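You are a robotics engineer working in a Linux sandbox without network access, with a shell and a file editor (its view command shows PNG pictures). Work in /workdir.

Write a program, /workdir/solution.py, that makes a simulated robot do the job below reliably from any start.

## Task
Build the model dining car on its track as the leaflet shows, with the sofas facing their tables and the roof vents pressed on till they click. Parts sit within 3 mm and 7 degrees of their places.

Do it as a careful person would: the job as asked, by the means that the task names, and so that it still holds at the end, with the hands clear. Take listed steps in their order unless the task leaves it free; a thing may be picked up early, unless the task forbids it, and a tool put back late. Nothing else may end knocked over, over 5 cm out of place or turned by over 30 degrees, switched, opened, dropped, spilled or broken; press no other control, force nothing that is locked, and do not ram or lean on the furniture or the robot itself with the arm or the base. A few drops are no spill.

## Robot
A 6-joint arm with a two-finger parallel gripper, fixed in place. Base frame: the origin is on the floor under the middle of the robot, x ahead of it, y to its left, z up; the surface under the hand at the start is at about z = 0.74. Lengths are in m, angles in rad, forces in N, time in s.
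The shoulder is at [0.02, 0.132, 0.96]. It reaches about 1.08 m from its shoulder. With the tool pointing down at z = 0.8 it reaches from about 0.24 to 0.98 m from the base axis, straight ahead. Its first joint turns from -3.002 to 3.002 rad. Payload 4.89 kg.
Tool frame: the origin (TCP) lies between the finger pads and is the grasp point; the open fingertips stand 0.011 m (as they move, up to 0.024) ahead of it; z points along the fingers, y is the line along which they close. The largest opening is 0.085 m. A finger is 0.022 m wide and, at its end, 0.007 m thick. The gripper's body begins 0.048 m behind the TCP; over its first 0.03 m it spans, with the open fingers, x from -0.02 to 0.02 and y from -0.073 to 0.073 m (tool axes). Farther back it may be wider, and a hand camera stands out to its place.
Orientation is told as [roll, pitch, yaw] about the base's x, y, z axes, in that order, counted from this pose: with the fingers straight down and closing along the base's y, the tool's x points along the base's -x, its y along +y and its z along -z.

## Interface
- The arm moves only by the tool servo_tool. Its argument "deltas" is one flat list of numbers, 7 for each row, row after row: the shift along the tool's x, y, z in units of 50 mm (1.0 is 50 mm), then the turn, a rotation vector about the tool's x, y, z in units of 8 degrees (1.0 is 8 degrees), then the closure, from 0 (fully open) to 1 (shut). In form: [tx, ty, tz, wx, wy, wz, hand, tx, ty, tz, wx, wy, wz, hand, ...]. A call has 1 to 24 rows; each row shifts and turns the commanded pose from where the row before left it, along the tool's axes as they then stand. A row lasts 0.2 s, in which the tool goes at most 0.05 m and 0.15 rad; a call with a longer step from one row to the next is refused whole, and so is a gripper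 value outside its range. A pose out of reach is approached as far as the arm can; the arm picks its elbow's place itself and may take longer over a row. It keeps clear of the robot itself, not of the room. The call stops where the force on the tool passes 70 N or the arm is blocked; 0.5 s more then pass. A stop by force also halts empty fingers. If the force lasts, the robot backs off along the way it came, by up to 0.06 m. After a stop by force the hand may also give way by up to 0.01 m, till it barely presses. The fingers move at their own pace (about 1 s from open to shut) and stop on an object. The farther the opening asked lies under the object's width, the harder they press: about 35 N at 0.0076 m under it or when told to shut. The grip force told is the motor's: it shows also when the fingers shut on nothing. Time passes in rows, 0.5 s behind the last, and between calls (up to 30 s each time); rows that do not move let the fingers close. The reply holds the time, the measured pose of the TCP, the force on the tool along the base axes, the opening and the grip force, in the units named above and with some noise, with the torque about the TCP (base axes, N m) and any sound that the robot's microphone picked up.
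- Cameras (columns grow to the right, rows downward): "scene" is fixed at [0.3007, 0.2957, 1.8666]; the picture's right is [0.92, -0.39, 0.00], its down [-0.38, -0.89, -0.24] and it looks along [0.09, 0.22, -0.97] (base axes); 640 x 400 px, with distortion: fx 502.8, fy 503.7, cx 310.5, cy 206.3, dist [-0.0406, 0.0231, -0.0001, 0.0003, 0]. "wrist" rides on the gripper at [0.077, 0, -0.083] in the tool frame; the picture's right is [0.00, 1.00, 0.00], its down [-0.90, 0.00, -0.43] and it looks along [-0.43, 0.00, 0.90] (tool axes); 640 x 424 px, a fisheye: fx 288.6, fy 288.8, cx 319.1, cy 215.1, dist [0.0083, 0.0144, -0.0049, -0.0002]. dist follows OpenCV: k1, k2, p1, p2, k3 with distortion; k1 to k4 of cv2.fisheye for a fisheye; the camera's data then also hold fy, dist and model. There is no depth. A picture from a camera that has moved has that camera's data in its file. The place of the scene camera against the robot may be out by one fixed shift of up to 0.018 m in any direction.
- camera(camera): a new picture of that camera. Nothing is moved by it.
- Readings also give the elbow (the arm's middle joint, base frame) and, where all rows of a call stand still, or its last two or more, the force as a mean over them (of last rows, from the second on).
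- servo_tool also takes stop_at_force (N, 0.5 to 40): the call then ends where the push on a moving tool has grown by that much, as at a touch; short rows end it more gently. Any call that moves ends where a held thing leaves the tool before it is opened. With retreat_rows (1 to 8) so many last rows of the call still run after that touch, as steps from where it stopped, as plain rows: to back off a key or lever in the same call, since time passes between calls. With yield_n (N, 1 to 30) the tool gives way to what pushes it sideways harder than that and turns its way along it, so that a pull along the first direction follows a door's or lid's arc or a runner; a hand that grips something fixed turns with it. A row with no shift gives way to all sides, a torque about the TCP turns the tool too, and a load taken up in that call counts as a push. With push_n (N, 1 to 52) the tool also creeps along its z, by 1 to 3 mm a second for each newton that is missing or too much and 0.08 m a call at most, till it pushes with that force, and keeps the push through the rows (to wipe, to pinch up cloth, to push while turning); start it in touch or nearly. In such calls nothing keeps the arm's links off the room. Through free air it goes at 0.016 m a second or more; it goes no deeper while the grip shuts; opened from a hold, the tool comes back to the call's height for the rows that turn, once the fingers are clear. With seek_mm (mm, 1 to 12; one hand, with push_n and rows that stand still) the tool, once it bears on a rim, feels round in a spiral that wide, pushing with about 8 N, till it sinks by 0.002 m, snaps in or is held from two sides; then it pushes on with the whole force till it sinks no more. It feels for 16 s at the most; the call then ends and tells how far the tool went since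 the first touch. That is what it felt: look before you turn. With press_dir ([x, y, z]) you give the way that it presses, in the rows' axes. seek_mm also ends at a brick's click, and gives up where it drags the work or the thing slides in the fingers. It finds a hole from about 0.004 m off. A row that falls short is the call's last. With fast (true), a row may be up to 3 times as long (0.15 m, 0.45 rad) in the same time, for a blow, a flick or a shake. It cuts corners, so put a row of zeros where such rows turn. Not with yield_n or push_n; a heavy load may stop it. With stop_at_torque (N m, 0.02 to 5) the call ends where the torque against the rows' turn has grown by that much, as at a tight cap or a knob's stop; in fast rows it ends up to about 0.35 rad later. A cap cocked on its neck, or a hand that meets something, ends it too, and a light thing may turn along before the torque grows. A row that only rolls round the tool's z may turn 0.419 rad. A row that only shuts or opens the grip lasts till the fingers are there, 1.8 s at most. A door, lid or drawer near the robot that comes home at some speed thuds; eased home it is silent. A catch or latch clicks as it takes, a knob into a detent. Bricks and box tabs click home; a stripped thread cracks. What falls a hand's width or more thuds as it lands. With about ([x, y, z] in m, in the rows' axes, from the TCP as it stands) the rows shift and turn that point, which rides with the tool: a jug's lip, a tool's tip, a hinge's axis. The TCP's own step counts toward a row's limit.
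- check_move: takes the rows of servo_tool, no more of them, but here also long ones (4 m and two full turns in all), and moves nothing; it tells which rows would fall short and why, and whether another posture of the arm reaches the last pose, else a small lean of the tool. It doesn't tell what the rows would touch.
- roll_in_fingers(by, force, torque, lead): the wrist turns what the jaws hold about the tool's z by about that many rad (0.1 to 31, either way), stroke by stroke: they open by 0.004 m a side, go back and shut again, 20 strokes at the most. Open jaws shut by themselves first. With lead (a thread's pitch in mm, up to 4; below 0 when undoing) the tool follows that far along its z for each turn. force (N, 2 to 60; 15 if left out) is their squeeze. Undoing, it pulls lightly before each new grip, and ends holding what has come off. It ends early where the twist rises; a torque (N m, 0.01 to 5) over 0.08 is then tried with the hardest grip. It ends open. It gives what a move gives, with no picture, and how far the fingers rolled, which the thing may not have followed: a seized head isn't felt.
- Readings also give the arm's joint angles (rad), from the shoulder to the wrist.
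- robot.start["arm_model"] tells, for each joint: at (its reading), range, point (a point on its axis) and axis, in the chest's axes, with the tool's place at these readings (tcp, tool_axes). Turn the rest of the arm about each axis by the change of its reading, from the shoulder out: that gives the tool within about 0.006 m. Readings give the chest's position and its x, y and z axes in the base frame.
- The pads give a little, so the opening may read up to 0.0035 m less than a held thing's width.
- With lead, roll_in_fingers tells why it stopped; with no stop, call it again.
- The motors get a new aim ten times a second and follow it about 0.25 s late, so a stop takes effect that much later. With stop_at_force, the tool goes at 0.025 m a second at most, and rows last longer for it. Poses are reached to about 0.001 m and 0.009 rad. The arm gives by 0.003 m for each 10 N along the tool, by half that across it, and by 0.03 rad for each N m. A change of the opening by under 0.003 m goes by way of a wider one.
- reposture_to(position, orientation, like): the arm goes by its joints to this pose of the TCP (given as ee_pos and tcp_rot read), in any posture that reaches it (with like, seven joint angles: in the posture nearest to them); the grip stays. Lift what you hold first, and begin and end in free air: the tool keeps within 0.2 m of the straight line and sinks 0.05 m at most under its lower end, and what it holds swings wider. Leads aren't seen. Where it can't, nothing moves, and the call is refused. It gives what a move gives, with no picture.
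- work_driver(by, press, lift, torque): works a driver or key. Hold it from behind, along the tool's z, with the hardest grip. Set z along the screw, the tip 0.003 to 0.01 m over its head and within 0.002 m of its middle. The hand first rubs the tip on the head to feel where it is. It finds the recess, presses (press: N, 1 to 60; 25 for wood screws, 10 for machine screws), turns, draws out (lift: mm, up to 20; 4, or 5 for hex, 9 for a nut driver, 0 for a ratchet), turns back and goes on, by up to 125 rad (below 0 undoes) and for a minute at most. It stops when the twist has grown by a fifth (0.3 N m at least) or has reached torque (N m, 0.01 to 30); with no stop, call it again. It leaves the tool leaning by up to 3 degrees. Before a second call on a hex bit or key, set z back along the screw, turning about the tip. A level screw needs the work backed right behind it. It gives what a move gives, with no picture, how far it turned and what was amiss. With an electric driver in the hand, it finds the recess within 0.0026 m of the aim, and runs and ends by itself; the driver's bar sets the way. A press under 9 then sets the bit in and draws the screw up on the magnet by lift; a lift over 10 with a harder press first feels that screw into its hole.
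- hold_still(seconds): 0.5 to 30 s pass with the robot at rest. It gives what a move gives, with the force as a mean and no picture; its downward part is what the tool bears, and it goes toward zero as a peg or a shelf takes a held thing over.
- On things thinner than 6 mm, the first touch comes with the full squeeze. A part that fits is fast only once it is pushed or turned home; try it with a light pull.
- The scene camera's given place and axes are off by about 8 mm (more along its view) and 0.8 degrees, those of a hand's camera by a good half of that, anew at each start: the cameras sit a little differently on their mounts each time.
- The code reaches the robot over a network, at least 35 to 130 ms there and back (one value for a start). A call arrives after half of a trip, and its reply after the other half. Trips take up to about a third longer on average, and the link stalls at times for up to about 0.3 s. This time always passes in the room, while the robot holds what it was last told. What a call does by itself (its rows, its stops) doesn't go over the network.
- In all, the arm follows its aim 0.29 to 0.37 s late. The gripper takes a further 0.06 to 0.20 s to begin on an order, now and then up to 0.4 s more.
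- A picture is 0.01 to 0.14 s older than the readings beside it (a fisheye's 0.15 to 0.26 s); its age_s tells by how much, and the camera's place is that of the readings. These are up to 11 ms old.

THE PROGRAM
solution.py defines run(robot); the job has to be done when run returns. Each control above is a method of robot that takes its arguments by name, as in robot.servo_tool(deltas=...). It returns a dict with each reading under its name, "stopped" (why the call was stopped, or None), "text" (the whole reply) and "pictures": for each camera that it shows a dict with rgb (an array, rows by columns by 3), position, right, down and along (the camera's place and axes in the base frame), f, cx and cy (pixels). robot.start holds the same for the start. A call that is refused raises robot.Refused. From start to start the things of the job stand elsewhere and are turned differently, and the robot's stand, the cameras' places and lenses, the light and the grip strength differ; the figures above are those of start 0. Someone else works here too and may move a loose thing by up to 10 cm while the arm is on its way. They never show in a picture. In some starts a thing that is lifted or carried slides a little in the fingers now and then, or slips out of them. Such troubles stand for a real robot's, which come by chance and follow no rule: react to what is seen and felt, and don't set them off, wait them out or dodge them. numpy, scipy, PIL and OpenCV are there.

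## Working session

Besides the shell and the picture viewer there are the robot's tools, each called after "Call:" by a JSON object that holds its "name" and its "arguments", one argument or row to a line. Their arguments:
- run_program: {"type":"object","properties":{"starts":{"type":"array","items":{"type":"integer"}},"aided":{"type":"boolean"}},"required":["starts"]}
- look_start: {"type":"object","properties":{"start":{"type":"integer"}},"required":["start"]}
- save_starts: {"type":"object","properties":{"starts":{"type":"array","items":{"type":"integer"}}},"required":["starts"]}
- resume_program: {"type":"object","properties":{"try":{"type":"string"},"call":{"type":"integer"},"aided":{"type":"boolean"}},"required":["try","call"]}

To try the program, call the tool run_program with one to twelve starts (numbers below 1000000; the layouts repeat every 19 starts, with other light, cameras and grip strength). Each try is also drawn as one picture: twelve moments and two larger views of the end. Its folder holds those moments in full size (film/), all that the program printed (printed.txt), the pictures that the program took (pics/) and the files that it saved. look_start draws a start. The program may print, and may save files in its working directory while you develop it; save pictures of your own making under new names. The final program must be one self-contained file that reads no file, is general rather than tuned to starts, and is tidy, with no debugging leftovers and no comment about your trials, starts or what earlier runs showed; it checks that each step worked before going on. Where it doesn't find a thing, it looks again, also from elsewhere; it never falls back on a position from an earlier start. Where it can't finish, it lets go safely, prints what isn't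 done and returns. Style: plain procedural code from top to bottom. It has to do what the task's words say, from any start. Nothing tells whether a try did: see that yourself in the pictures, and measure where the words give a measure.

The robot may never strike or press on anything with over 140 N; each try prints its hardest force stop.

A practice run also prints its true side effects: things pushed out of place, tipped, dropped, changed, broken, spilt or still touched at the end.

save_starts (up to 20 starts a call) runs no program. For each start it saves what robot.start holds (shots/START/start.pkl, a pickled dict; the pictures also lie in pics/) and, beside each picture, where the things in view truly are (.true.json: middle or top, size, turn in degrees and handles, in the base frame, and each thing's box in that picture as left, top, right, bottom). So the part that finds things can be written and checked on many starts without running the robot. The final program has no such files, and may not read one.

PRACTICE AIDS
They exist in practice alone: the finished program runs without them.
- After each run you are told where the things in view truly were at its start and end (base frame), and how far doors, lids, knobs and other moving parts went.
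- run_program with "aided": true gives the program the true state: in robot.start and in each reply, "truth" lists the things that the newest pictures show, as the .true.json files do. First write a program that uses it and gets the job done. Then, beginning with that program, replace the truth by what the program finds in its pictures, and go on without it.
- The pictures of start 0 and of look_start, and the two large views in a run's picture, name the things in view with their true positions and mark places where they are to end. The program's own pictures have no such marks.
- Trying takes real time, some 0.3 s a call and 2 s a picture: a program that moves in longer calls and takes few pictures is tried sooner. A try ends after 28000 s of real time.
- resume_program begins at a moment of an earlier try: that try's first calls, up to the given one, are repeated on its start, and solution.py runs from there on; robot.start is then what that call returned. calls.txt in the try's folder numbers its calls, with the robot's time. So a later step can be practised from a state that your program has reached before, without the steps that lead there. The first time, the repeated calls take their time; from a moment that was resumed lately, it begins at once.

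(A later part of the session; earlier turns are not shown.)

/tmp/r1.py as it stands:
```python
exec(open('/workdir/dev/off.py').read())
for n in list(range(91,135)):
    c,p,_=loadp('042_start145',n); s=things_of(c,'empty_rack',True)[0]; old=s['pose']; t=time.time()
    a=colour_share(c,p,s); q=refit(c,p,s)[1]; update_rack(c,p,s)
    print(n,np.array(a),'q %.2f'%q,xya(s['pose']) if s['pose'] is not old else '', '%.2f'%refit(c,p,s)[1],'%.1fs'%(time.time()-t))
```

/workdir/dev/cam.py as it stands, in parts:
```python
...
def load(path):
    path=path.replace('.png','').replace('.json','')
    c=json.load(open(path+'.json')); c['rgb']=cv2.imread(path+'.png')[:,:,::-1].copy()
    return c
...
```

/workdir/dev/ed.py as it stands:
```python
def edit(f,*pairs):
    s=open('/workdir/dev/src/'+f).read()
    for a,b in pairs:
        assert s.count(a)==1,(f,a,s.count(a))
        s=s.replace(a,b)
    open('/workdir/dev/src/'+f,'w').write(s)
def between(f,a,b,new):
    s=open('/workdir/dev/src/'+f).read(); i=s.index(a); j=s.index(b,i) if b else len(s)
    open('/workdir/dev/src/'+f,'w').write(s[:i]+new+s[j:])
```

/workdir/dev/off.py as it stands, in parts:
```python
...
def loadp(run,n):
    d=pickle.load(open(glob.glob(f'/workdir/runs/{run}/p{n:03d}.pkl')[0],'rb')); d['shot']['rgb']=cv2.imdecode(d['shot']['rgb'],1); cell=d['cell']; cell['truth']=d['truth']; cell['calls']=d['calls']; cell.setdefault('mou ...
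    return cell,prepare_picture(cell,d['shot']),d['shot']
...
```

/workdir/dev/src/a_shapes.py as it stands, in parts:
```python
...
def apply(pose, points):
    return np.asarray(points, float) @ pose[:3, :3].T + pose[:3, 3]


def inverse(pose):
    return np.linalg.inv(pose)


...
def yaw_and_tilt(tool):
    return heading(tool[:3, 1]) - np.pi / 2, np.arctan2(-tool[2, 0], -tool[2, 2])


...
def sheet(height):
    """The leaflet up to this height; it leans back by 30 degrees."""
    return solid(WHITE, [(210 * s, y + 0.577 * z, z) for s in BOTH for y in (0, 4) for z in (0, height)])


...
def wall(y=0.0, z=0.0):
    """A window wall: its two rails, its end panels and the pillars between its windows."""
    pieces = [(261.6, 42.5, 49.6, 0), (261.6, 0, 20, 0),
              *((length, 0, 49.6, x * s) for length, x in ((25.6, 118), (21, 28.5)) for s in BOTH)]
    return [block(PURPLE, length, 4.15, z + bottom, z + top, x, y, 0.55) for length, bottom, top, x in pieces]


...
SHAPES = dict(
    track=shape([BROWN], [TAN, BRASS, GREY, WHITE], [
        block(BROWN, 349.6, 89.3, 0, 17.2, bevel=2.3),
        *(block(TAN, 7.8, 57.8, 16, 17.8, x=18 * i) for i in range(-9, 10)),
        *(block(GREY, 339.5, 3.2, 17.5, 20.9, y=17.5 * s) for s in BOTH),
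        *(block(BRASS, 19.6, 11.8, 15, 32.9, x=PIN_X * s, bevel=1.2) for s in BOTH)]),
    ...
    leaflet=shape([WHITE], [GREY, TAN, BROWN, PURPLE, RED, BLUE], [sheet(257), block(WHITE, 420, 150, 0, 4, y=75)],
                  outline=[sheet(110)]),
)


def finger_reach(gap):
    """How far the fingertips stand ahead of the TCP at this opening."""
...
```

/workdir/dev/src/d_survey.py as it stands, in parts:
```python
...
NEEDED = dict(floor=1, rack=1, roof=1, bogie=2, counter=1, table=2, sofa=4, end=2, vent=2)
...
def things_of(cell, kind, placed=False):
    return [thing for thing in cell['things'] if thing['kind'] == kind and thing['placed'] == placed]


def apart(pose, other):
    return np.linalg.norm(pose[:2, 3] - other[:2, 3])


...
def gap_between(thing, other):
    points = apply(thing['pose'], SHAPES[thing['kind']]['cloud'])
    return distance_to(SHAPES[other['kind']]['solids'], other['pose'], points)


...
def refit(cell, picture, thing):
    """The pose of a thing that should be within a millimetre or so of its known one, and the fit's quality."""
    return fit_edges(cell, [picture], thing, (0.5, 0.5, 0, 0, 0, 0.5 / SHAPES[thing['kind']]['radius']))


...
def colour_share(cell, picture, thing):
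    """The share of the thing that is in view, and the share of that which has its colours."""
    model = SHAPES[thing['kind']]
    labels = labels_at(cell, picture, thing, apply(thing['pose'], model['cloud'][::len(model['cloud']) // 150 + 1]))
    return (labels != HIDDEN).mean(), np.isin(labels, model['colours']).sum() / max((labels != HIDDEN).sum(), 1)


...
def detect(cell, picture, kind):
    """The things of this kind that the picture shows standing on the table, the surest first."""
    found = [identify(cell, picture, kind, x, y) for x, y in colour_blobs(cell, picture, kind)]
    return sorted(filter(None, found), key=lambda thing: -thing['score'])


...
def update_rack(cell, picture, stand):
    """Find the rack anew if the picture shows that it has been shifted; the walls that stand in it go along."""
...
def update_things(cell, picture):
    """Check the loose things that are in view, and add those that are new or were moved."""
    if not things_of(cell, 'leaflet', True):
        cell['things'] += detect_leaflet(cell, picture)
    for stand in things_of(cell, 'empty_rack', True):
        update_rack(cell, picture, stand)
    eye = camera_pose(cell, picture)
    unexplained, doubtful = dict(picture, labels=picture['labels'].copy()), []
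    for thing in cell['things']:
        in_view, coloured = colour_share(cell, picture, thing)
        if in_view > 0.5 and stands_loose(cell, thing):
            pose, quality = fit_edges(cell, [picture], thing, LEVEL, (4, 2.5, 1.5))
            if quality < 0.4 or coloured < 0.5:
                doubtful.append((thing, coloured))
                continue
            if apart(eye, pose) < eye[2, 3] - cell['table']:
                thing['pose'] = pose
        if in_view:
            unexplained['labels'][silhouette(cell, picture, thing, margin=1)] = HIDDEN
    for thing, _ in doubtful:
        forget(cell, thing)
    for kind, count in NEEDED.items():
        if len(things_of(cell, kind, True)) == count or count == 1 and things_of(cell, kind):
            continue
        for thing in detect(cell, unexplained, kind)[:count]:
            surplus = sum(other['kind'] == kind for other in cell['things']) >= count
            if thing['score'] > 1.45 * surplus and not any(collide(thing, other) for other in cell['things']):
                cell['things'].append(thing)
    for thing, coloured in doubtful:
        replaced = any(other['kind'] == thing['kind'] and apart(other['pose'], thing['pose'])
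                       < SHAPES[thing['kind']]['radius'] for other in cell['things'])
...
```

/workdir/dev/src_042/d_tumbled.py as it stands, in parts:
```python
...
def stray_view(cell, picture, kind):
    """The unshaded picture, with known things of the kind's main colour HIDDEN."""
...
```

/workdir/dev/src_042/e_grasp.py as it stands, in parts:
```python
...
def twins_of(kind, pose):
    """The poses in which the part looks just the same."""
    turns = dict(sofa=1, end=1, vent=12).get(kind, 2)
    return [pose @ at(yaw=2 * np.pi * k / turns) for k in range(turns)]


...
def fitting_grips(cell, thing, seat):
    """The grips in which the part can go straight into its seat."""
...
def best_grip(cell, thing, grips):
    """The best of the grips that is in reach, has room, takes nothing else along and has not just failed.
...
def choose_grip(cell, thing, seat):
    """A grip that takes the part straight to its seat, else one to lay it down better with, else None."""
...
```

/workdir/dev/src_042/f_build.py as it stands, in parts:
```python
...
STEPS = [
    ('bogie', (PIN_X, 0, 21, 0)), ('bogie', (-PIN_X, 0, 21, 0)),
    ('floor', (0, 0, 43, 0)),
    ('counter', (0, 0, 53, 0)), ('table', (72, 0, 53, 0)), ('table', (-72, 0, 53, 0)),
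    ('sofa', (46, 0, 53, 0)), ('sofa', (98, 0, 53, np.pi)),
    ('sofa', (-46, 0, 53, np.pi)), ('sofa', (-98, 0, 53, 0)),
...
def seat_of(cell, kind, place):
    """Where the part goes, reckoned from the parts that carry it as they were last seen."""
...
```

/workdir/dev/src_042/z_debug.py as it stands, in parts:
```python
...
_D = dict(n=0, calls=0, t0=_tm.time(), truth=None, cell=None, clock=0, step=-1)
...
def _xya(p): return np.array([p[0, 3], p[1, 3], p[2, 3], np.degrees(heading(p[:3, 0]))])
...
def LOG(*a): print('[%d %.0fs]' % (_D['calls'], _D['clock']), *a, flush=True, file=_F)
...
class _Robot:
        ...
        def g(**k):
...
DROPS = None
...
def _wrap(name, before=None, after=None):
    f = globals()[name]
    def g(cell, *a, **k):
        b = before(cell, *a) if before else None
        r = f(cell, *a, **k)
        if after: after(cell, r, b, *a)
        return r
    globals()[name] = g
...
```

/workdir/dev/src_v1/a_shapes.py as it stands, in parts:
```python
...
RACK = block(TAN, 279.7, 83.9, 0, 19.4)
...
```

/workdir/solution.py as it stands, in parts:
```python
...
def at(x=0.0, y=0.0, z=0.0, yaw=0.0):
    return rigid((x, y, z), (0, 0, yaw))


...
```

```bash
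cd /workdir; cat > /tmp/e3.py <<'E'
exec(open('/workdir/dev/ed.py').read())
between('d_survey.py','def update_rack(','def update_things(','''def update_rack(cell, picture, stand):
    """Find the rack anew if the picture shows that it has been shifted; the walls that stand in it go along."""
    if colour_share(cell, picture, stand)[0] < 0.2 or refit(cell, picture, stand)[1] > 0.5:
        return
    walls = [wall for wall in things_of(cell, 'wall') if wall['pose'][2, 2] > 0.9 and gap_between(wall, stand) < -3]
    rest = dict(cell, things=[thing for thing in cell['things'] if all(thing is not own for own in (stand, *walls))])
    view = dict(picture, labels=stray_view(rest, picture, 'rack')['labels'])
    for found in detect(rest, view, ('empty_rack', 'half_rack', 'rack')[min(len(walls), 2)])[:1]:
        if colour_share(rest, picture, found)[0] > 0.7:
            shift = max((pose @ inverse(stand['pose']) for pose in twins_of('rack', found['pose'])), key=np.trace)
            for thing in (stand, *walls):
                thing['pose'] = shift @ thing['pose']


''')
E
python /tmp/e3.py; OMP_NUM_THREADS=1 python /tmp/r1.py | sed -n 5,26p
(OMP_NUM_THREADS=1 timeout 500 python /tmp/r2.py 041 > /tmp/o1 &  OMP_NUM_THREADS=1 timeout 500 python /tmp/r2.py 040 > /tmp/o2; wait); grep -v miss\ 0 /tmp/o1 /tmp/o2; sed -n 1,73p dev/src/c_motion.py; sed -n 104,265p dev/src/c_motion.py
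```

```text
95 [0. 0.] q 0.00  0.00 0.0s
96 [0.63 0.92] q 0.70  0.70 0.1s
97 [0.79 0.96] q 0.48 [306.88 868.52 740.67 134.82] 0.51 0.4s
98 [0.28 0.97] q 0.91  0.91 0.0s
99 [0.82 0.92] q 0.69  0.69 0.1s
100 [0.73 0.97] q 0.57  0.57 0.1s
101 [0.11 0.94] q 0.89  0.89 0.0s
102 [0.19 0.33] q 0.04  0.04 0.1s
103 [0. 0.] q 0.00  0.00 0.0s
104 [0.65 0.68] q 0.05  0.05 0.5s
105 [0.82 0.59] q 0.03 [357.32 876.4  740.67 148.22] 0.78 0.4s
106 [0.77 0.49] q 0.02 [356.52 876.49 740.67 148.18] 0.75 0.4s
107 [0.84 0.59] q 0.09  0.09 0.4s
108 [0.91 0.63] q 0.12 [356.93 876.66 740.67 148.06] 0.69 0.4s
109 [0. 0.] q 0.00  0.00 0.0s
110 [0.63 0.7 ] q 0.08  0.08 0.5s
111 [0.86 0.61] q 0.08 [357.1  876.45 740.67 148.04] 0.80 0.4s
112 [0.69 0.61] q 0.15 [356.85 876.96 740.67 148.08] 0.83 0.4s
113 [0.84 0.59] q 0.11  0.11 0.5s
114 [0.94 0.63] q 0.14 [356.87 876.46 740.67 148.09] 0.92 0.4s
115 [0. 0.] q 0.00  0.00 0.0s
116 [0.64 0.7 ] q 0.07  0.07 0.5s
/tmp/o1:041_start139 27 CHANGED [0.07 0.26 0.   0.03]
/tmp/o1:041_start139 36 CHANGED [-0.42 -0.41  0.   -0.22]
/tmp/o1:041_start139 36 CHANGED [-0.42 -0.41  0.   -0.22]
/tmp/o1:041_start139 36 CHANGED [-0.42 -0.41  0.   -0.22]
/tmp/o1:041_start141 62 CHANGED [ 0.29 -0.1   0.    0.03]
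/tmp/o1:041_start142 116 BAD [ 0.28 -1.5   0.    0.6 ]
/tmp/o1:283 5 hit 46 miss 12 bad 1
/tmp/o2:040_start117 34 CHANGED [0.19 0.46 0.   0.08]
/tmp/o2:300 1 hit 53 miss 9 bad 0
# ---------------------------------------------------------------- the arm's reach

ARM_AXIS, SHOULDER_HEIGHT, FULL_STRETCH = np.array([60.0, 0.0]), 960, 811


def wrist_joints(tool):
    """Where the wrist's three joints are, from the hand back, for this pose of the tool."""
    last = apply(tool, (0, 0, -242))
    outward = last[:2] - ARM_AXIS
    swing = heading(outward) - np.arcsin(min(134 / np.linalg.norm(outward), 1))
    aside = np.array([-np.sin(swing), np.cos(swing), 0])
    link = np.cross(aside, tool[:3, 2])
    middle = last + 100 * link / np.linalg.norm(link)
    return np.array([last, middle, middle - 134 * aside])


def stretch(tool):
    return np.linalg.norm(wrist_joints(tool)[2] - (*ARM_AXIS, SHOULDER_HEIGHT))


def elbow_crowding(tool):
    """By how much the elbow leans back too far towards the robot's right, where it would meet the robot's body."""
    wrist, reach = wrist_joints(tool)[2] - (*ARM_AXIS, SHOULDER_HEIGHT), stretch(tool)
    rise = np.arcsin(wrist[2] / reach) + np.arccos(min((425 ** 2 + reach ** 2 - 392 ** 2) / (850 * reach), 1))
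    return max(425 * max(-np.cos(rise), 0) * np.sin(heading(wrist)) - 80, 0)


def last_joint(tool):
    last, middle, _ = wrist_joints(tool)
    return -heading((middle - last) @ tool[:3, :3])


def neutral_yaw(position):
    """The yaw at which the last joint stands about in the middle of its range."""
    return heading(position) - 0.2


def wrist_is_free(tool):
    """Whether the hand is well out of line with the wrist's first axis."""
    _, middle, first = wrist_joints(tool)
    return abs((middle - first) @ tool[:3, 2]) < 0.8 * 134


def behind_leaflet(cell, tool):
    """Whether any of the hand or of the arm's links is behind the leaflet's face, where it could tip it over."""
    joints = np.vstack([wrist_joints(tool), (*ARM_AXIS, SHOULDER_HEIGHT)])
    links = np.linspace(joints[:-1], joints[1:], 12).reshape(-1, 3)
    hand = apply(tool, np.vstack([part['corners'] for part in hand_solids(40)]))
    for leaflet, (points, girth) in product(things_of(cell, 'leaflet', True), ((hand, 0), (links, 55))):
        x, y, z = apply(inverse(leaflet['pose']), points).T
        if ((abs(x) < 210 + girth) & (y > 0.577 * z - girth) & (z < 257 + girth)).any():
            return True
    return False


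def reachable(cell, tool):
    """Whether the arm gets there with its wrist well over the things on the table."""
    joints = wrist_joints(tool)
    return (165 < stretch(tool) < FULL_STRETCH and abs(last_joint(tool)) < 2.85 and wrist_is_free(tool)
            and joints[:, 2].min() > cell['table'] + 125 and np.hypot(*joints[0, :2]) > 290
            and not elbow_crowding(tool) and not behind_leaflet(cell, tool))


# ---------------------------------------------------------------- moving

class Mishap(Exception):
    """A step went wrong, and may be tried again."""


class Unfinished(Exception):
    """The job can't go on."""


    spin, shift = yaws[1] - yaws[0], goal[:3, 3] - start[:3, 3]
    rest = turn_of(inverse(at(yaw=spin) @ start) @ goal)
    turn = abs(spin) + np.linalg.norm(rest)
    count = int(max(np.linalg.norm(shift) / step, turn / np.clip(step / 240, 0.04, 0.12))) + 1
    return [at(*start[:3, 3] + share * shift, share * spin) @ rigid(turn=turn_of(start)) @ rigid(turn=share * rest)
            for share in np.arange(1, count + 1) / count]


def follow(cell, poses, rest=2, **options):
    """Go through the poses and rest for some rows; False if the arm was stopped or fell short.

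    The joints move in coarse steps, so the tool ends up to a millimetre beside its aim.
    That much is mostly let be: chasing it would only make the tool jump about.
    """
    poses = poses + poses[-1:] * rest
    for first in range(0, len(poses), 24):
        leg = poses[first:first + 24]
        steps = [inverse(before) @ after for before, after in zip([cell['aim'], *leg], leg)]
        rows = [[*step[:3, 3] / 50, *turn_of(step) / np.radians(8), cell['closure']] for step in steps]
        reply = cell['robot'].servo_tool(deltas=np.ravel(rows).tolist(), **options)
        note_reading(cell, reply)
        if 'left the tool' in str(reply['stopped']):
            if not cell['held']:
                return follow(cell, line(cell['aim'], leg[0], 10) + poses[first + 1:], 0, **options)
            note_reading(cell, cell['robot'].hold_still(seconds=1.5))
        lag = inverse(cell['tool']) @ leg[-1]
        if reply['stopped'] or np.linalg.norm(lag[:3, 3]) > 9 or np.linalg.norm(turn_of(lag)) > 0.028:
            return False
        cell['aim'] = cell['tool'] @ rigid(0.75 * lag[:3, 3].clip(-0.8, 0.8), 0.75 * turn_of(lag).clip(-0.005, 0.005))
    return True


def move_to(cell, goal, step=40.0, **options):
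    return follow(cell, line(cell['aim'], goal, step), **options)


def move_up(cell, height, step=10.0, **options):
    return move_to(cell, at(z=height) @ cell['aim'], step, **options)


def offset(pose, goal, span):
    """How far points up to span along the x axis are from their places: level and in height."""
    points = [(span * s, 0, 0) for s in BOTH]
    gaps = apply(pose, points) - apply(goal, points)
    return np.hypot(gaps[:, 0], gaps[:, 1]).max(), abs(gaps[:, 2]).max()


def settle(cell, goal, tolerance, span=30, tries=4):
    """Correct the tool's pose till it is at the goal."""
    for _ in range(tries):
        level, height = offset(cell['tool'], goal, span)
        if level < tolerance and height < tolerance + span / 150:
            break
        move_to(cell, goal, step=5)


def set_opening(cell, gap):
    cell['closure'] = float(np.clip(1 - gap / 85.3, 0, 1))
    follow(cell, [cell['aim']], rest=0)


def obstacle_points(cell, but=None):
    clouds = [apply(thing['pose'], SHAPES[thing['kind']]['cloud'])
              for thing in cell['things'] if thing is not cell['held'] and thing is not but]
    return np.vstack([np.zeros((1, 3)), *clouds])


def distance_to(solids, pose, points):
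    """About the least distance from the points to the solids, up to 30 mm; negative inside."""
    local, least = apply(inverse(pose), points[np.hypot(*(points[:, :2] - pose[:2, 3]).T) < 300]), 30.0
    for part in solids:
        close = ((local > part['corners'].min(0) - 30) & (local < part['corners'].max(0) + 30)).all(1)
        if close.any():
            least = min(least, (local[close] @ part['planes'][:, :3].T + part['planes'][:, 3]).max(1).min())
    return least


def map_squares(points):
    return tuple(np.clip(points[:, :2] / 5 + 300, 0, 599).astype(int).T)


def safe_heights(cell):
    """For each 5 mm square of the table, the height above which the hand and its load may pass."""
    points = obstacle_points(cell)
    heights = np.full((600, 600), cell['table'] + 45, np.float32)
    np.maximum.at(heights, map_squares(points), points[:, 2])
    return cv2.dilate(heights, cv2.getStructuringElement(cv2.MORPH_ELLIPSE, (7, 7))) + 13


def way_over(heights, body, stops, step):
    """Poses along the stops, raised so that the body's points clear the heights: first up, then down."""
    way = np.array([stops[0], *(pose for start, end in zip(stops, stops[1:]) for pose in line(start, end, step))])
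    for _ in range(3):
        needed = []
        for pose in way:
            outward = 1.2 * elbow_crowding(pose) - max(stretch(pose) - FULL_STRETCH, 0)
            pose[:2, 3] *= 1 + outward / np.hypot(*pose[:2, 3])
            points = apply(pose, body)
            needed.append(pose[2, 3] + (heights[map_squares(points)] - points[:, 2]).max())
        z = np.maximum(way[:, 2, 3], maximum_filter1d(needed, 3))
        way[:, 2, 3] = np.minimum(np.maximum.accumulate(z), np.maximum.accumulate(z[::-1])[::-1])
    return way


def detours(cell, goal):
    """Lists of stops that lead the held part along either side of the car, and in from there."""
    track, direct = cell['track']['pose'], line(cell['aim'], goal, 20)
    for side in BOTH:
        stops = [at(*track[:3, 1] * (100 * side - (inverse(track) @ pose @ cell['held']['in hand'])[1, 3])) @ pose
                 for pose in (direct[len(direct) // 3], goal)]
        if all(reachable(cell, at(z=60) @ stop) for stop in stops):
            yield from (stops, stops[1:])


def travel(cell, goal):
    """Go up, across as low as is safely clear, and down to the goal by feel.

    A part in hand is carried slowly and low, round the tall things rather than over them.
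    """
    held, heights, body = cell['held'], safe_heights(cell), surface_points(hand_solids(cell['gap']), 12)
    if held:
        step, body = 20, np.vstack([body, apply(held['in hand'], SHAPES[held['kind']]['cloud'])])
        low = at(z=min(cell['aim'][2, 3] - goal[2, 3], 0)) @ goal
        ways = [way_over(heights, body, [cell['aim'], *stops, low], step) for stops in [[], *detours(cell, low)]]
        across = min(ways, key=lambda way: (((way @ held['in hand'])[:, 2, 3] - cell['table']) ** 2).sum())
        across[-1, 2, 3] = max(across[-1, 2, 3], goal[2, 3])
    else:
        step = 32
        across = way_over(heights, body, [cell['aim'], goal], step)
    way = [pose for start, end in zip([cell['aim'], *across], across) for pose in line(start, end, 1.45 * step)]
    arrived = follow(cell, way)
    if arrived and across[-1, 2, 3] > goal[2, 3] + 1:
        arrived = move_to(cell, goal, step=5, stop_at_force=8)
    if not arrived:
        raise Mishap('the arm did not get to where it had to go')
    settle(cell, goal, 1.5, tries=2)


def photograph(cell):
    return prepare_picture(cell, cell['robot'].camera(camera='wrist')['pictures']['wrist'])


def look_from(cell, views):
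    """Take a picture from the first of the views that is free and in reach, or from where the arm got to."""
    hand, points = hand_solids(85), obstacle_points(cell)
    for view in views:
        if reachable(cell, view) and distance_to(hand, view, points) > 12:
            try:
                travel(cell, view)
                if cell['closure'] > 0.01:
                    set_opening(cell, 85)
            except Mishap as trouble:
                print(f'While looking: {trouble}.')
            return photograph(cell)
    return None


def views_of(point, distance, yaws, tilts=(0.0, 0.35, 0.65)):
    return [tool_pose(point, yaw, tilt) @ at(z=-distance - back)
            for back in (0, 50, 120) for tilt in tilts for yaw in yaws]
```

```bash
cd /workdir; cat > /tmp/e4.py <<'E'
exec(open('/workdir/dev/ed.py').read())
edit('d_survey.py',('''    for stand in things_of(cell, 'empty_rack', True):
        update_rack(cell, picture, stand)
''','''    sought = dict(NEEDED)
    for stand in things_of(cell, 'empty_rack', True):
        update_rack(cell, picture, stand)
        del sought['rack']
'''),('''    for kind, count in NEEDED.items():
        if len(things_of''','''    for kind, count in sought.items():
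        if len(things_of'''))
edit('a_shapes.py',('''                  outline=[sheet(110)]),
)
''','''                  outline=[sheet(110)]),
)
# Parts lie close beside the track, so the rim of its plinth is marked more closely.
SHAPES['track']['cloud'] = np.vstack([SHAPES['track']['cloud'], *product(range(-172, 173, 4), (44.6, -44.6), [15])])
'''))
E
python /tmp/e4.py; for r in 040_start120 042_start147 042_start151; do echo $r; dev/brief.sh $r 2 22 | cut -c1-170; done
```

```text
040_start120
042_start147
[75 158s] ===== step 2 floor (0, 0, 43, 0) real 159
[78 164s] found floor [367.54 358.7  740.46 133.73] tilt 0 TRUE d [ 0.5  0.3 -1. ] yaw -46.0 tilt 0
[78 164s] grip of 40 0.0s ('fit', [-46.0, 0.0], 58, 69, ([ 0.  ,  0.  , 21.24]), 'cost 1.4', 'stretch 356')
[85 180s] pick p022 gap 58.1 F [-0.14  0.01  0.33] [0.35 0.   0.39 0.   2.   0.  ] TRUE d [ 0.6 -0.6  0. ] yaw -46.0 tilt 0
[85 180s] TEST DROP floor [400.85 396.71 804.71 -45.71] track [  3.11 -50.78  64.25] 7 9
[87 184s] MISHAP floor it slipped out of the fingers (next t04) tool [424.61 421.93 826.2  134.79] line ['insert', 'travel', 'partial', 'set_opening', 'g', 'g', 'follow',
[97 208s] LOCATE p023-026 38s [424.3  422.24 804.56 -45.21] -> (([371.89, 372.21, 740.46, -41.84]), 'tilt 0', (2.0419993256033657), 'TRUE d [ 0.1 -0.2 -1. ] yaw -42.0 til
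[97 208s] found floor [371.89 372.21 740.46 -41.84] tilt 0 TRUE d [ 0.1 -0.2 -1. ] yaw -42.0 tilt 0
[97 208s] grip of 40 0.7s ('fit', [-42.0, 0.0], 58, 65, ([ 0.  ,  0.  , 21.24]), 'cost 8.2', 'stretch 369')
[105 238s] MISHAP floor it could not be taken (next t05) tool [372.11 371.43 787.8  138.23] line ['g', 'g', 'pick_up']
[115 261s] LOCATE p028-031 40s [372.38 371.73 740.46 -41.82] -> (([372.06, 371.94, 740.46, 138.17]), 'tilt 0', (2.051420303200681), 'TRUE d [-0.1  0.1 -1. ] yaw -42.0 til
[115 261s] found floor [372.06 371.94 740.46 138.17] tilt 0 TRUE d [-0.1  0.1 -1. ] yaw -42.0 tilt 0
[115 261s] grip of 40 0.3s ('fit', [-222.0, -0.0], 58, 65, ([ 0.  ,  0.  , 21.24]), 'cost 8.5', 'stretch 369')
[122 285s] MISHAP floor it could not be taken (next t06) tool [372.41 372.43 788.4  -41.92] line ['g', 'g', 'pick_up']
[132 309s] LOCATE p033-036 34s [371.7  371.79 740.46 -41.85] -> (([372.12, 372.02, 740.46, -41.84]), 'tilt 0', (2.040490083892533), 'TRUE d [-0.1 -0.  -1. ] yaw -42.0 til
[132 309s] found floor [372.12 372.02 740.46 -41.84] tilt 0 TRUE d [-0.1 -0.  -1. ] yaw -42.0 tilt 0
[132 309s] grip of 40 0.3s ('fit', [-42.0, -0.0], 58, 65, ([20.  ,  0.  , 21.24]), 'cost 11.2', 'stretch 370')
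[140 338s] MISHAP floor it could not be taken (next t07) tool [358.21 384.63 785.8  138.23] line ['g', 'g', 'pick_up']
[149 360s] LOCATE p038-041 34s [372.25 371.53 740.46 138.2 ] -> (([371.92, 372.09, 740.46, -41.84]), 'tilt 0', (2.035790949305919), 'TRUE d [ 0.1 -0.1 -1. ] yaw -42.0 til
[149 360s] found floor [371.92 372.09 740.46 -41.84] tilt 0 TRUE d [ 0.1 -0.1 -1. ] yaw -42.0 tilt 0
[149 360s] grip of 40 0.2s ('fit', [-222.0, -0.0], 58, 65, ([20.  ,  0.  , 21.24]), 'cost 11.2', 'stretch 370')
[156 383s] MISHAP floor it could not be taken (next t08) tool [356.81 385.03 785.6  -41.8 ] line ['g', 'g', 'pick_up']
042_start151
[81 165s] ===== step 2 floor (0, 0, 43, 0) real 169
[84 171s] found floor [356.03 452.42 740.42 133.33] tilt 0 TRUE d [-0.  -0.4 -0.9] yaw 133.0 tilt 0
[84 171s] grip of 40 0.1s ('fit', [-47.0, 0.0], 58, 69, ([ 0.  ,  0.  , 21.24]), 'cost 1.8', 'stretch 426')
[91 186s] pick p025 gap 58.1 F [-0.09  0.03  0.12] [-0.57  0.    0.44  0.    5.    0.  ] TRUE d [-0.8 -0.3 -0.9] yaw 133.0 tilt 0
[91 186s] TEST DROP floor [357.   452.14 798.86 -46.71] track [ 32.69 -93.58  58.43] 4 8
[93 190s] MISHAP floor it slipped out of the fingers (next t04) tool [372.77 488.19 825.2  133.82] line ['insert', 'travel', 'partial', 'set_opening', 'g', 'g', 'follow',
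[104 215s] LOCATE p026-029 40s [373.24 487.85 803.52 -46.18] -> (([359.57, 455.19, 740.42, -46.5 ]), 'tilt 0', (1.843119789642751), 'TRUE d [-1.6 -1.2 -0.9] yaw 134.0 til
[104 215s] found floor [359.57 455.19 740.42 -46.5 ] tilt 0 TRUE d [-1.6 -1.2 -0.9] yaw 134.0 tilt 0
[104 215s] grip of 40 0.5s ('fit', [-46.0, -0.0], 58, 65, ([ 0.  ,  0.  , 21.24]), 'cost 7.2', 'stretch 430')
[112 245s] MISHAP floor it could not be taken (next t05) tool [360.07 454.19 786.4  133.59] line ['g', 'g', 'pick_up']
[122 268s] LOCATE p031-034 37s [359.56 454.61 740.42 -46.46] -> (([359.13, 454.85, 740.42, 133.49]), 'tilt 0', (2.0299323906796656), 'TRUE d [-1.1 -0.9 -0.9] yaw 134.0 ti
[122 268s] found floor [359.13 454.85 740.42 133.49] tilt 0 TRUE d [-1.1 -0.9 -0.9] yaw 134.0 tilt 0
[122 268s] grip of 40 0.4s ('fit', [-227.0, 0.0], 58, 65, ([ 0.  ,  0.  , 21.24]), 'cost 6.3', 'stretch 430')
[129 292s] MISHAP floor it could not be taken (next t06) tool [357.97 454.59 784.9  -46.5 ] line ['g', 'g', 'pick_up']
[139 315s] LOCATE p036-039 37s [358.38 454.47 740.42 -46.47] -> (([358.84, 454.91, 740.42, -46.56]), 'tilt 0', (1.991730472215776), 'TRUE d [-0.8 -0.9 -0.9] yaw 134.0 til
[139 315s] found floor [358.84 454.91 740.42 -46.56] tilt 0 TRUE d [-0.8 -0.9 -0.9] yaw 134.0 tilt 0
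[139 315s] grip of 40 0.3s ('fit', [-47.0, -0.0], 58, 65, ([20.  ,  0.  , 21.24]), 'cost 8.6', 'stretch 425')
[147 344s] MISHAP floor it could not be taken (next t07) tool [372.57 439.59 785.8  133.48] line ['g', 'g', 'pick_up']
[156 366s] LOCATE p041-044 36s [359.54 454.72 740.42 -46.47] -> (([359.28, 455.08, 740.42, -46.47]), 'tilt 0', (1.944097828332501), 'TRUE d [-1.3 -1.1 -0.9] yaw 134.0 til
[156 366s] found floor [359.28 455.08 740.42 -46.47] tilt 0 TRUE d [-1.3 -1.1 -0.9] yaw 134.0 tilt 0
[156 366s] grip of 40 0.3s ('fit', [-226.0, 0.0], 58, 65, ([20.  ,  0.  , 21.24]), 'cost 9.5', 'stretch 426')
[166 394s] pick p045 gap 58.0 F [ 0.12 -0.12  0.32] [-0.5   0.   -0.17  0.   -2.    0.  ] TRUE d [-0.6 -0.4 -0.9] yaw 133.0 tilt 0
```

```bash
cd /workdir; cat > /tmp/g1.py <<'E'
exec(open('/workdir/dev/off.py').read())
import os
print(SHAPES['track']['cloud'].shape)
def show(g): return g and ('SHIFT' if g['rest'] is not None else 'fit', np.degrees(yaw_and_tilt(g['pose']@g['way'][0])).round(), g['opening'], g['tool'][:3,3], round(g['cost'],1))
for run,n in (('042_start147',27),('042_start151',30)):
    c,p,_=loadp(run,n); t=things_of(c,'floor')[0]; c['failed poses']=[]
    print(run,apply(inverse(c['track']['pose']),t['pose'][:3,3]),show(choose_grip(c,t,seat_of(c,*STEPS[2]))))
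# regression: first-choice grips in the normal situation with and without the rim points
full=SHAPES['track']['cloud']; diff=tot=0
for f in sorted(glob.glob('/workdir/runs/04[12]_start*/s*.pkl')):
    c=pickle.load(open(f,'rb'))['cell']; i=int(f[-6:-4]); k,pl=STEPS[i]
    if not things_of(c,k) or c['held']: continue
    seat=seat_of(c,k,pl); t=min(things_of(c,k),key=lambda t:apart(t['pose'],seat)); r=[]
    for cl in (full[:-174],full):
        SHAPES['track']['cloud']=cl; r.append(show(best_grip(c,t,fitting_grips(c,t,seat))))
    tot+=1
    if str(r[0] and r[0][:4])!=str(r[1] and r[1][:4]): diff+=1; print(f[14:],k,r)
print(tot,diff)
E
OMP_NUM_THREADS=1 python /tmp/g1.py
```

```text
(2213, 3)
042_start147 [ -0.02 -88.58  -0.  ] ('fit', array([-42.,   0.]), 65, array([40.  ,  0.  , 23.24]), np.float64(20.8))
042_start151 [ 32.34 -89.61   0.  ] ('fit', array([-46.,  -0.]), 69, array([ 0.  ,  0.  , 23.24]), np.float64(10.0))
041_start120/s02.pkl floor [('fit', array([-44.,   0.]), 65, array([ 0.  ,  0.  , 21.24]), np.float64(8.0)), ('fit', array([-44.,   0.]), 69, array([ 0.  ,  0.  , 23.24]), np.float64(9.7))]
042_start151/s02.pkl floor [('fit', array([-47.,   0.]), 69, array([ 0.  ,  0.  , 21.24]), np.float64(2.7)), ('fit', array([-47.,   0.]), 65, array([ 0.  ,  0.  , 21.24]), np.float64(5.3))]
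403 2
```

```bash
cd /workdir; cat dev/make.sh; cp dev/src/z_debug.py /tmp/z_debug_plain.py; cat >> dev/src/z_debug.py <<'E'
def _ur(c, r, b, p, s):
    if s['pose'] is not b: LOG('RACK p%03d' % _D['n'], _xya(b), '->', _xya(s['pose']))
_wrap('update_rack', lambda c, p, s: s['pose'], _ur)
def _fake_rack(c, k, seat):
    if DROPS and k == 'wall' and _D['rng'].random() < 0.5 and _D.get('faked', 0) < 1:
        _D['faked'] = 1; r = _D['rng']; s = things_of(c, 'empty_rack', True)[0]; d, a = r.uniform(40, 100), r.uniform(0, 6.3)
        m = s['pose'] @ at(d * np.cos(a), d * np.sin(a), 0, r.uniform(-.4, .4)) @ inverse(s['pose'])
        LOG('TEST: BELIEVED RACK SHIFTED from', _xya(s['pose']))
        for t in [w for w in things_of(c, 'wall') if w['pose'][2, 2] > .9 and gap_between(w, s) < -3] + [s]: t['pose'] = m @ t['pose']
_wrap('find_part', _fake_rack)
E
export DROPS='lambda r: [int(r.integers(12,14)), int(r.integers(0,12))]'; dev/make.sh; python -c "import ast;ast.parse(open('solution.py').read())"; grep -n '^DROPS' solution.py
```

```text
#!/bin/bash
# make.sh | make.sh final | make.sh resume RUN FILE ; DROPS="lambda r: [..]" for test drops
cd /workdir/dev/src
if [ "$1" = final ]; then cat [a-y]*.py > /workdir/solution.py; else cat [a-z]*.py > /workdir/solution.py; fi
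if [ "$1" = resume ]; then python - "$2" "$3" <<'P'
import sys,pickle,zlib,base64
d=pickle.load(open(f'/workdir/runs/{sys.argv[1]}/{sys.argv[2]}.pkl','rb')); d.pop('shot',0); d.pop('truth',0); d.setdefault('n',100)
open('/workdir/solution.py','a').write('RESUME = %r\n'%base64.b64encode(zlib.compress(pickle.dumps(d))))
print('resume at call',d['calls'])
P
fi
if [ -n "$DROPS" ]; then echo "DROPS = $DROPS" >> /workdir/solution.py; fi
python -m py_compile /workdir/solution.py && wc -l /workdir/solution.py
2070 /workdir/solution.py
1968:DROPS = None
2070:DROPS = lambda r: [int(r.integers(12,14)), int(r.integers(0,12))]
```

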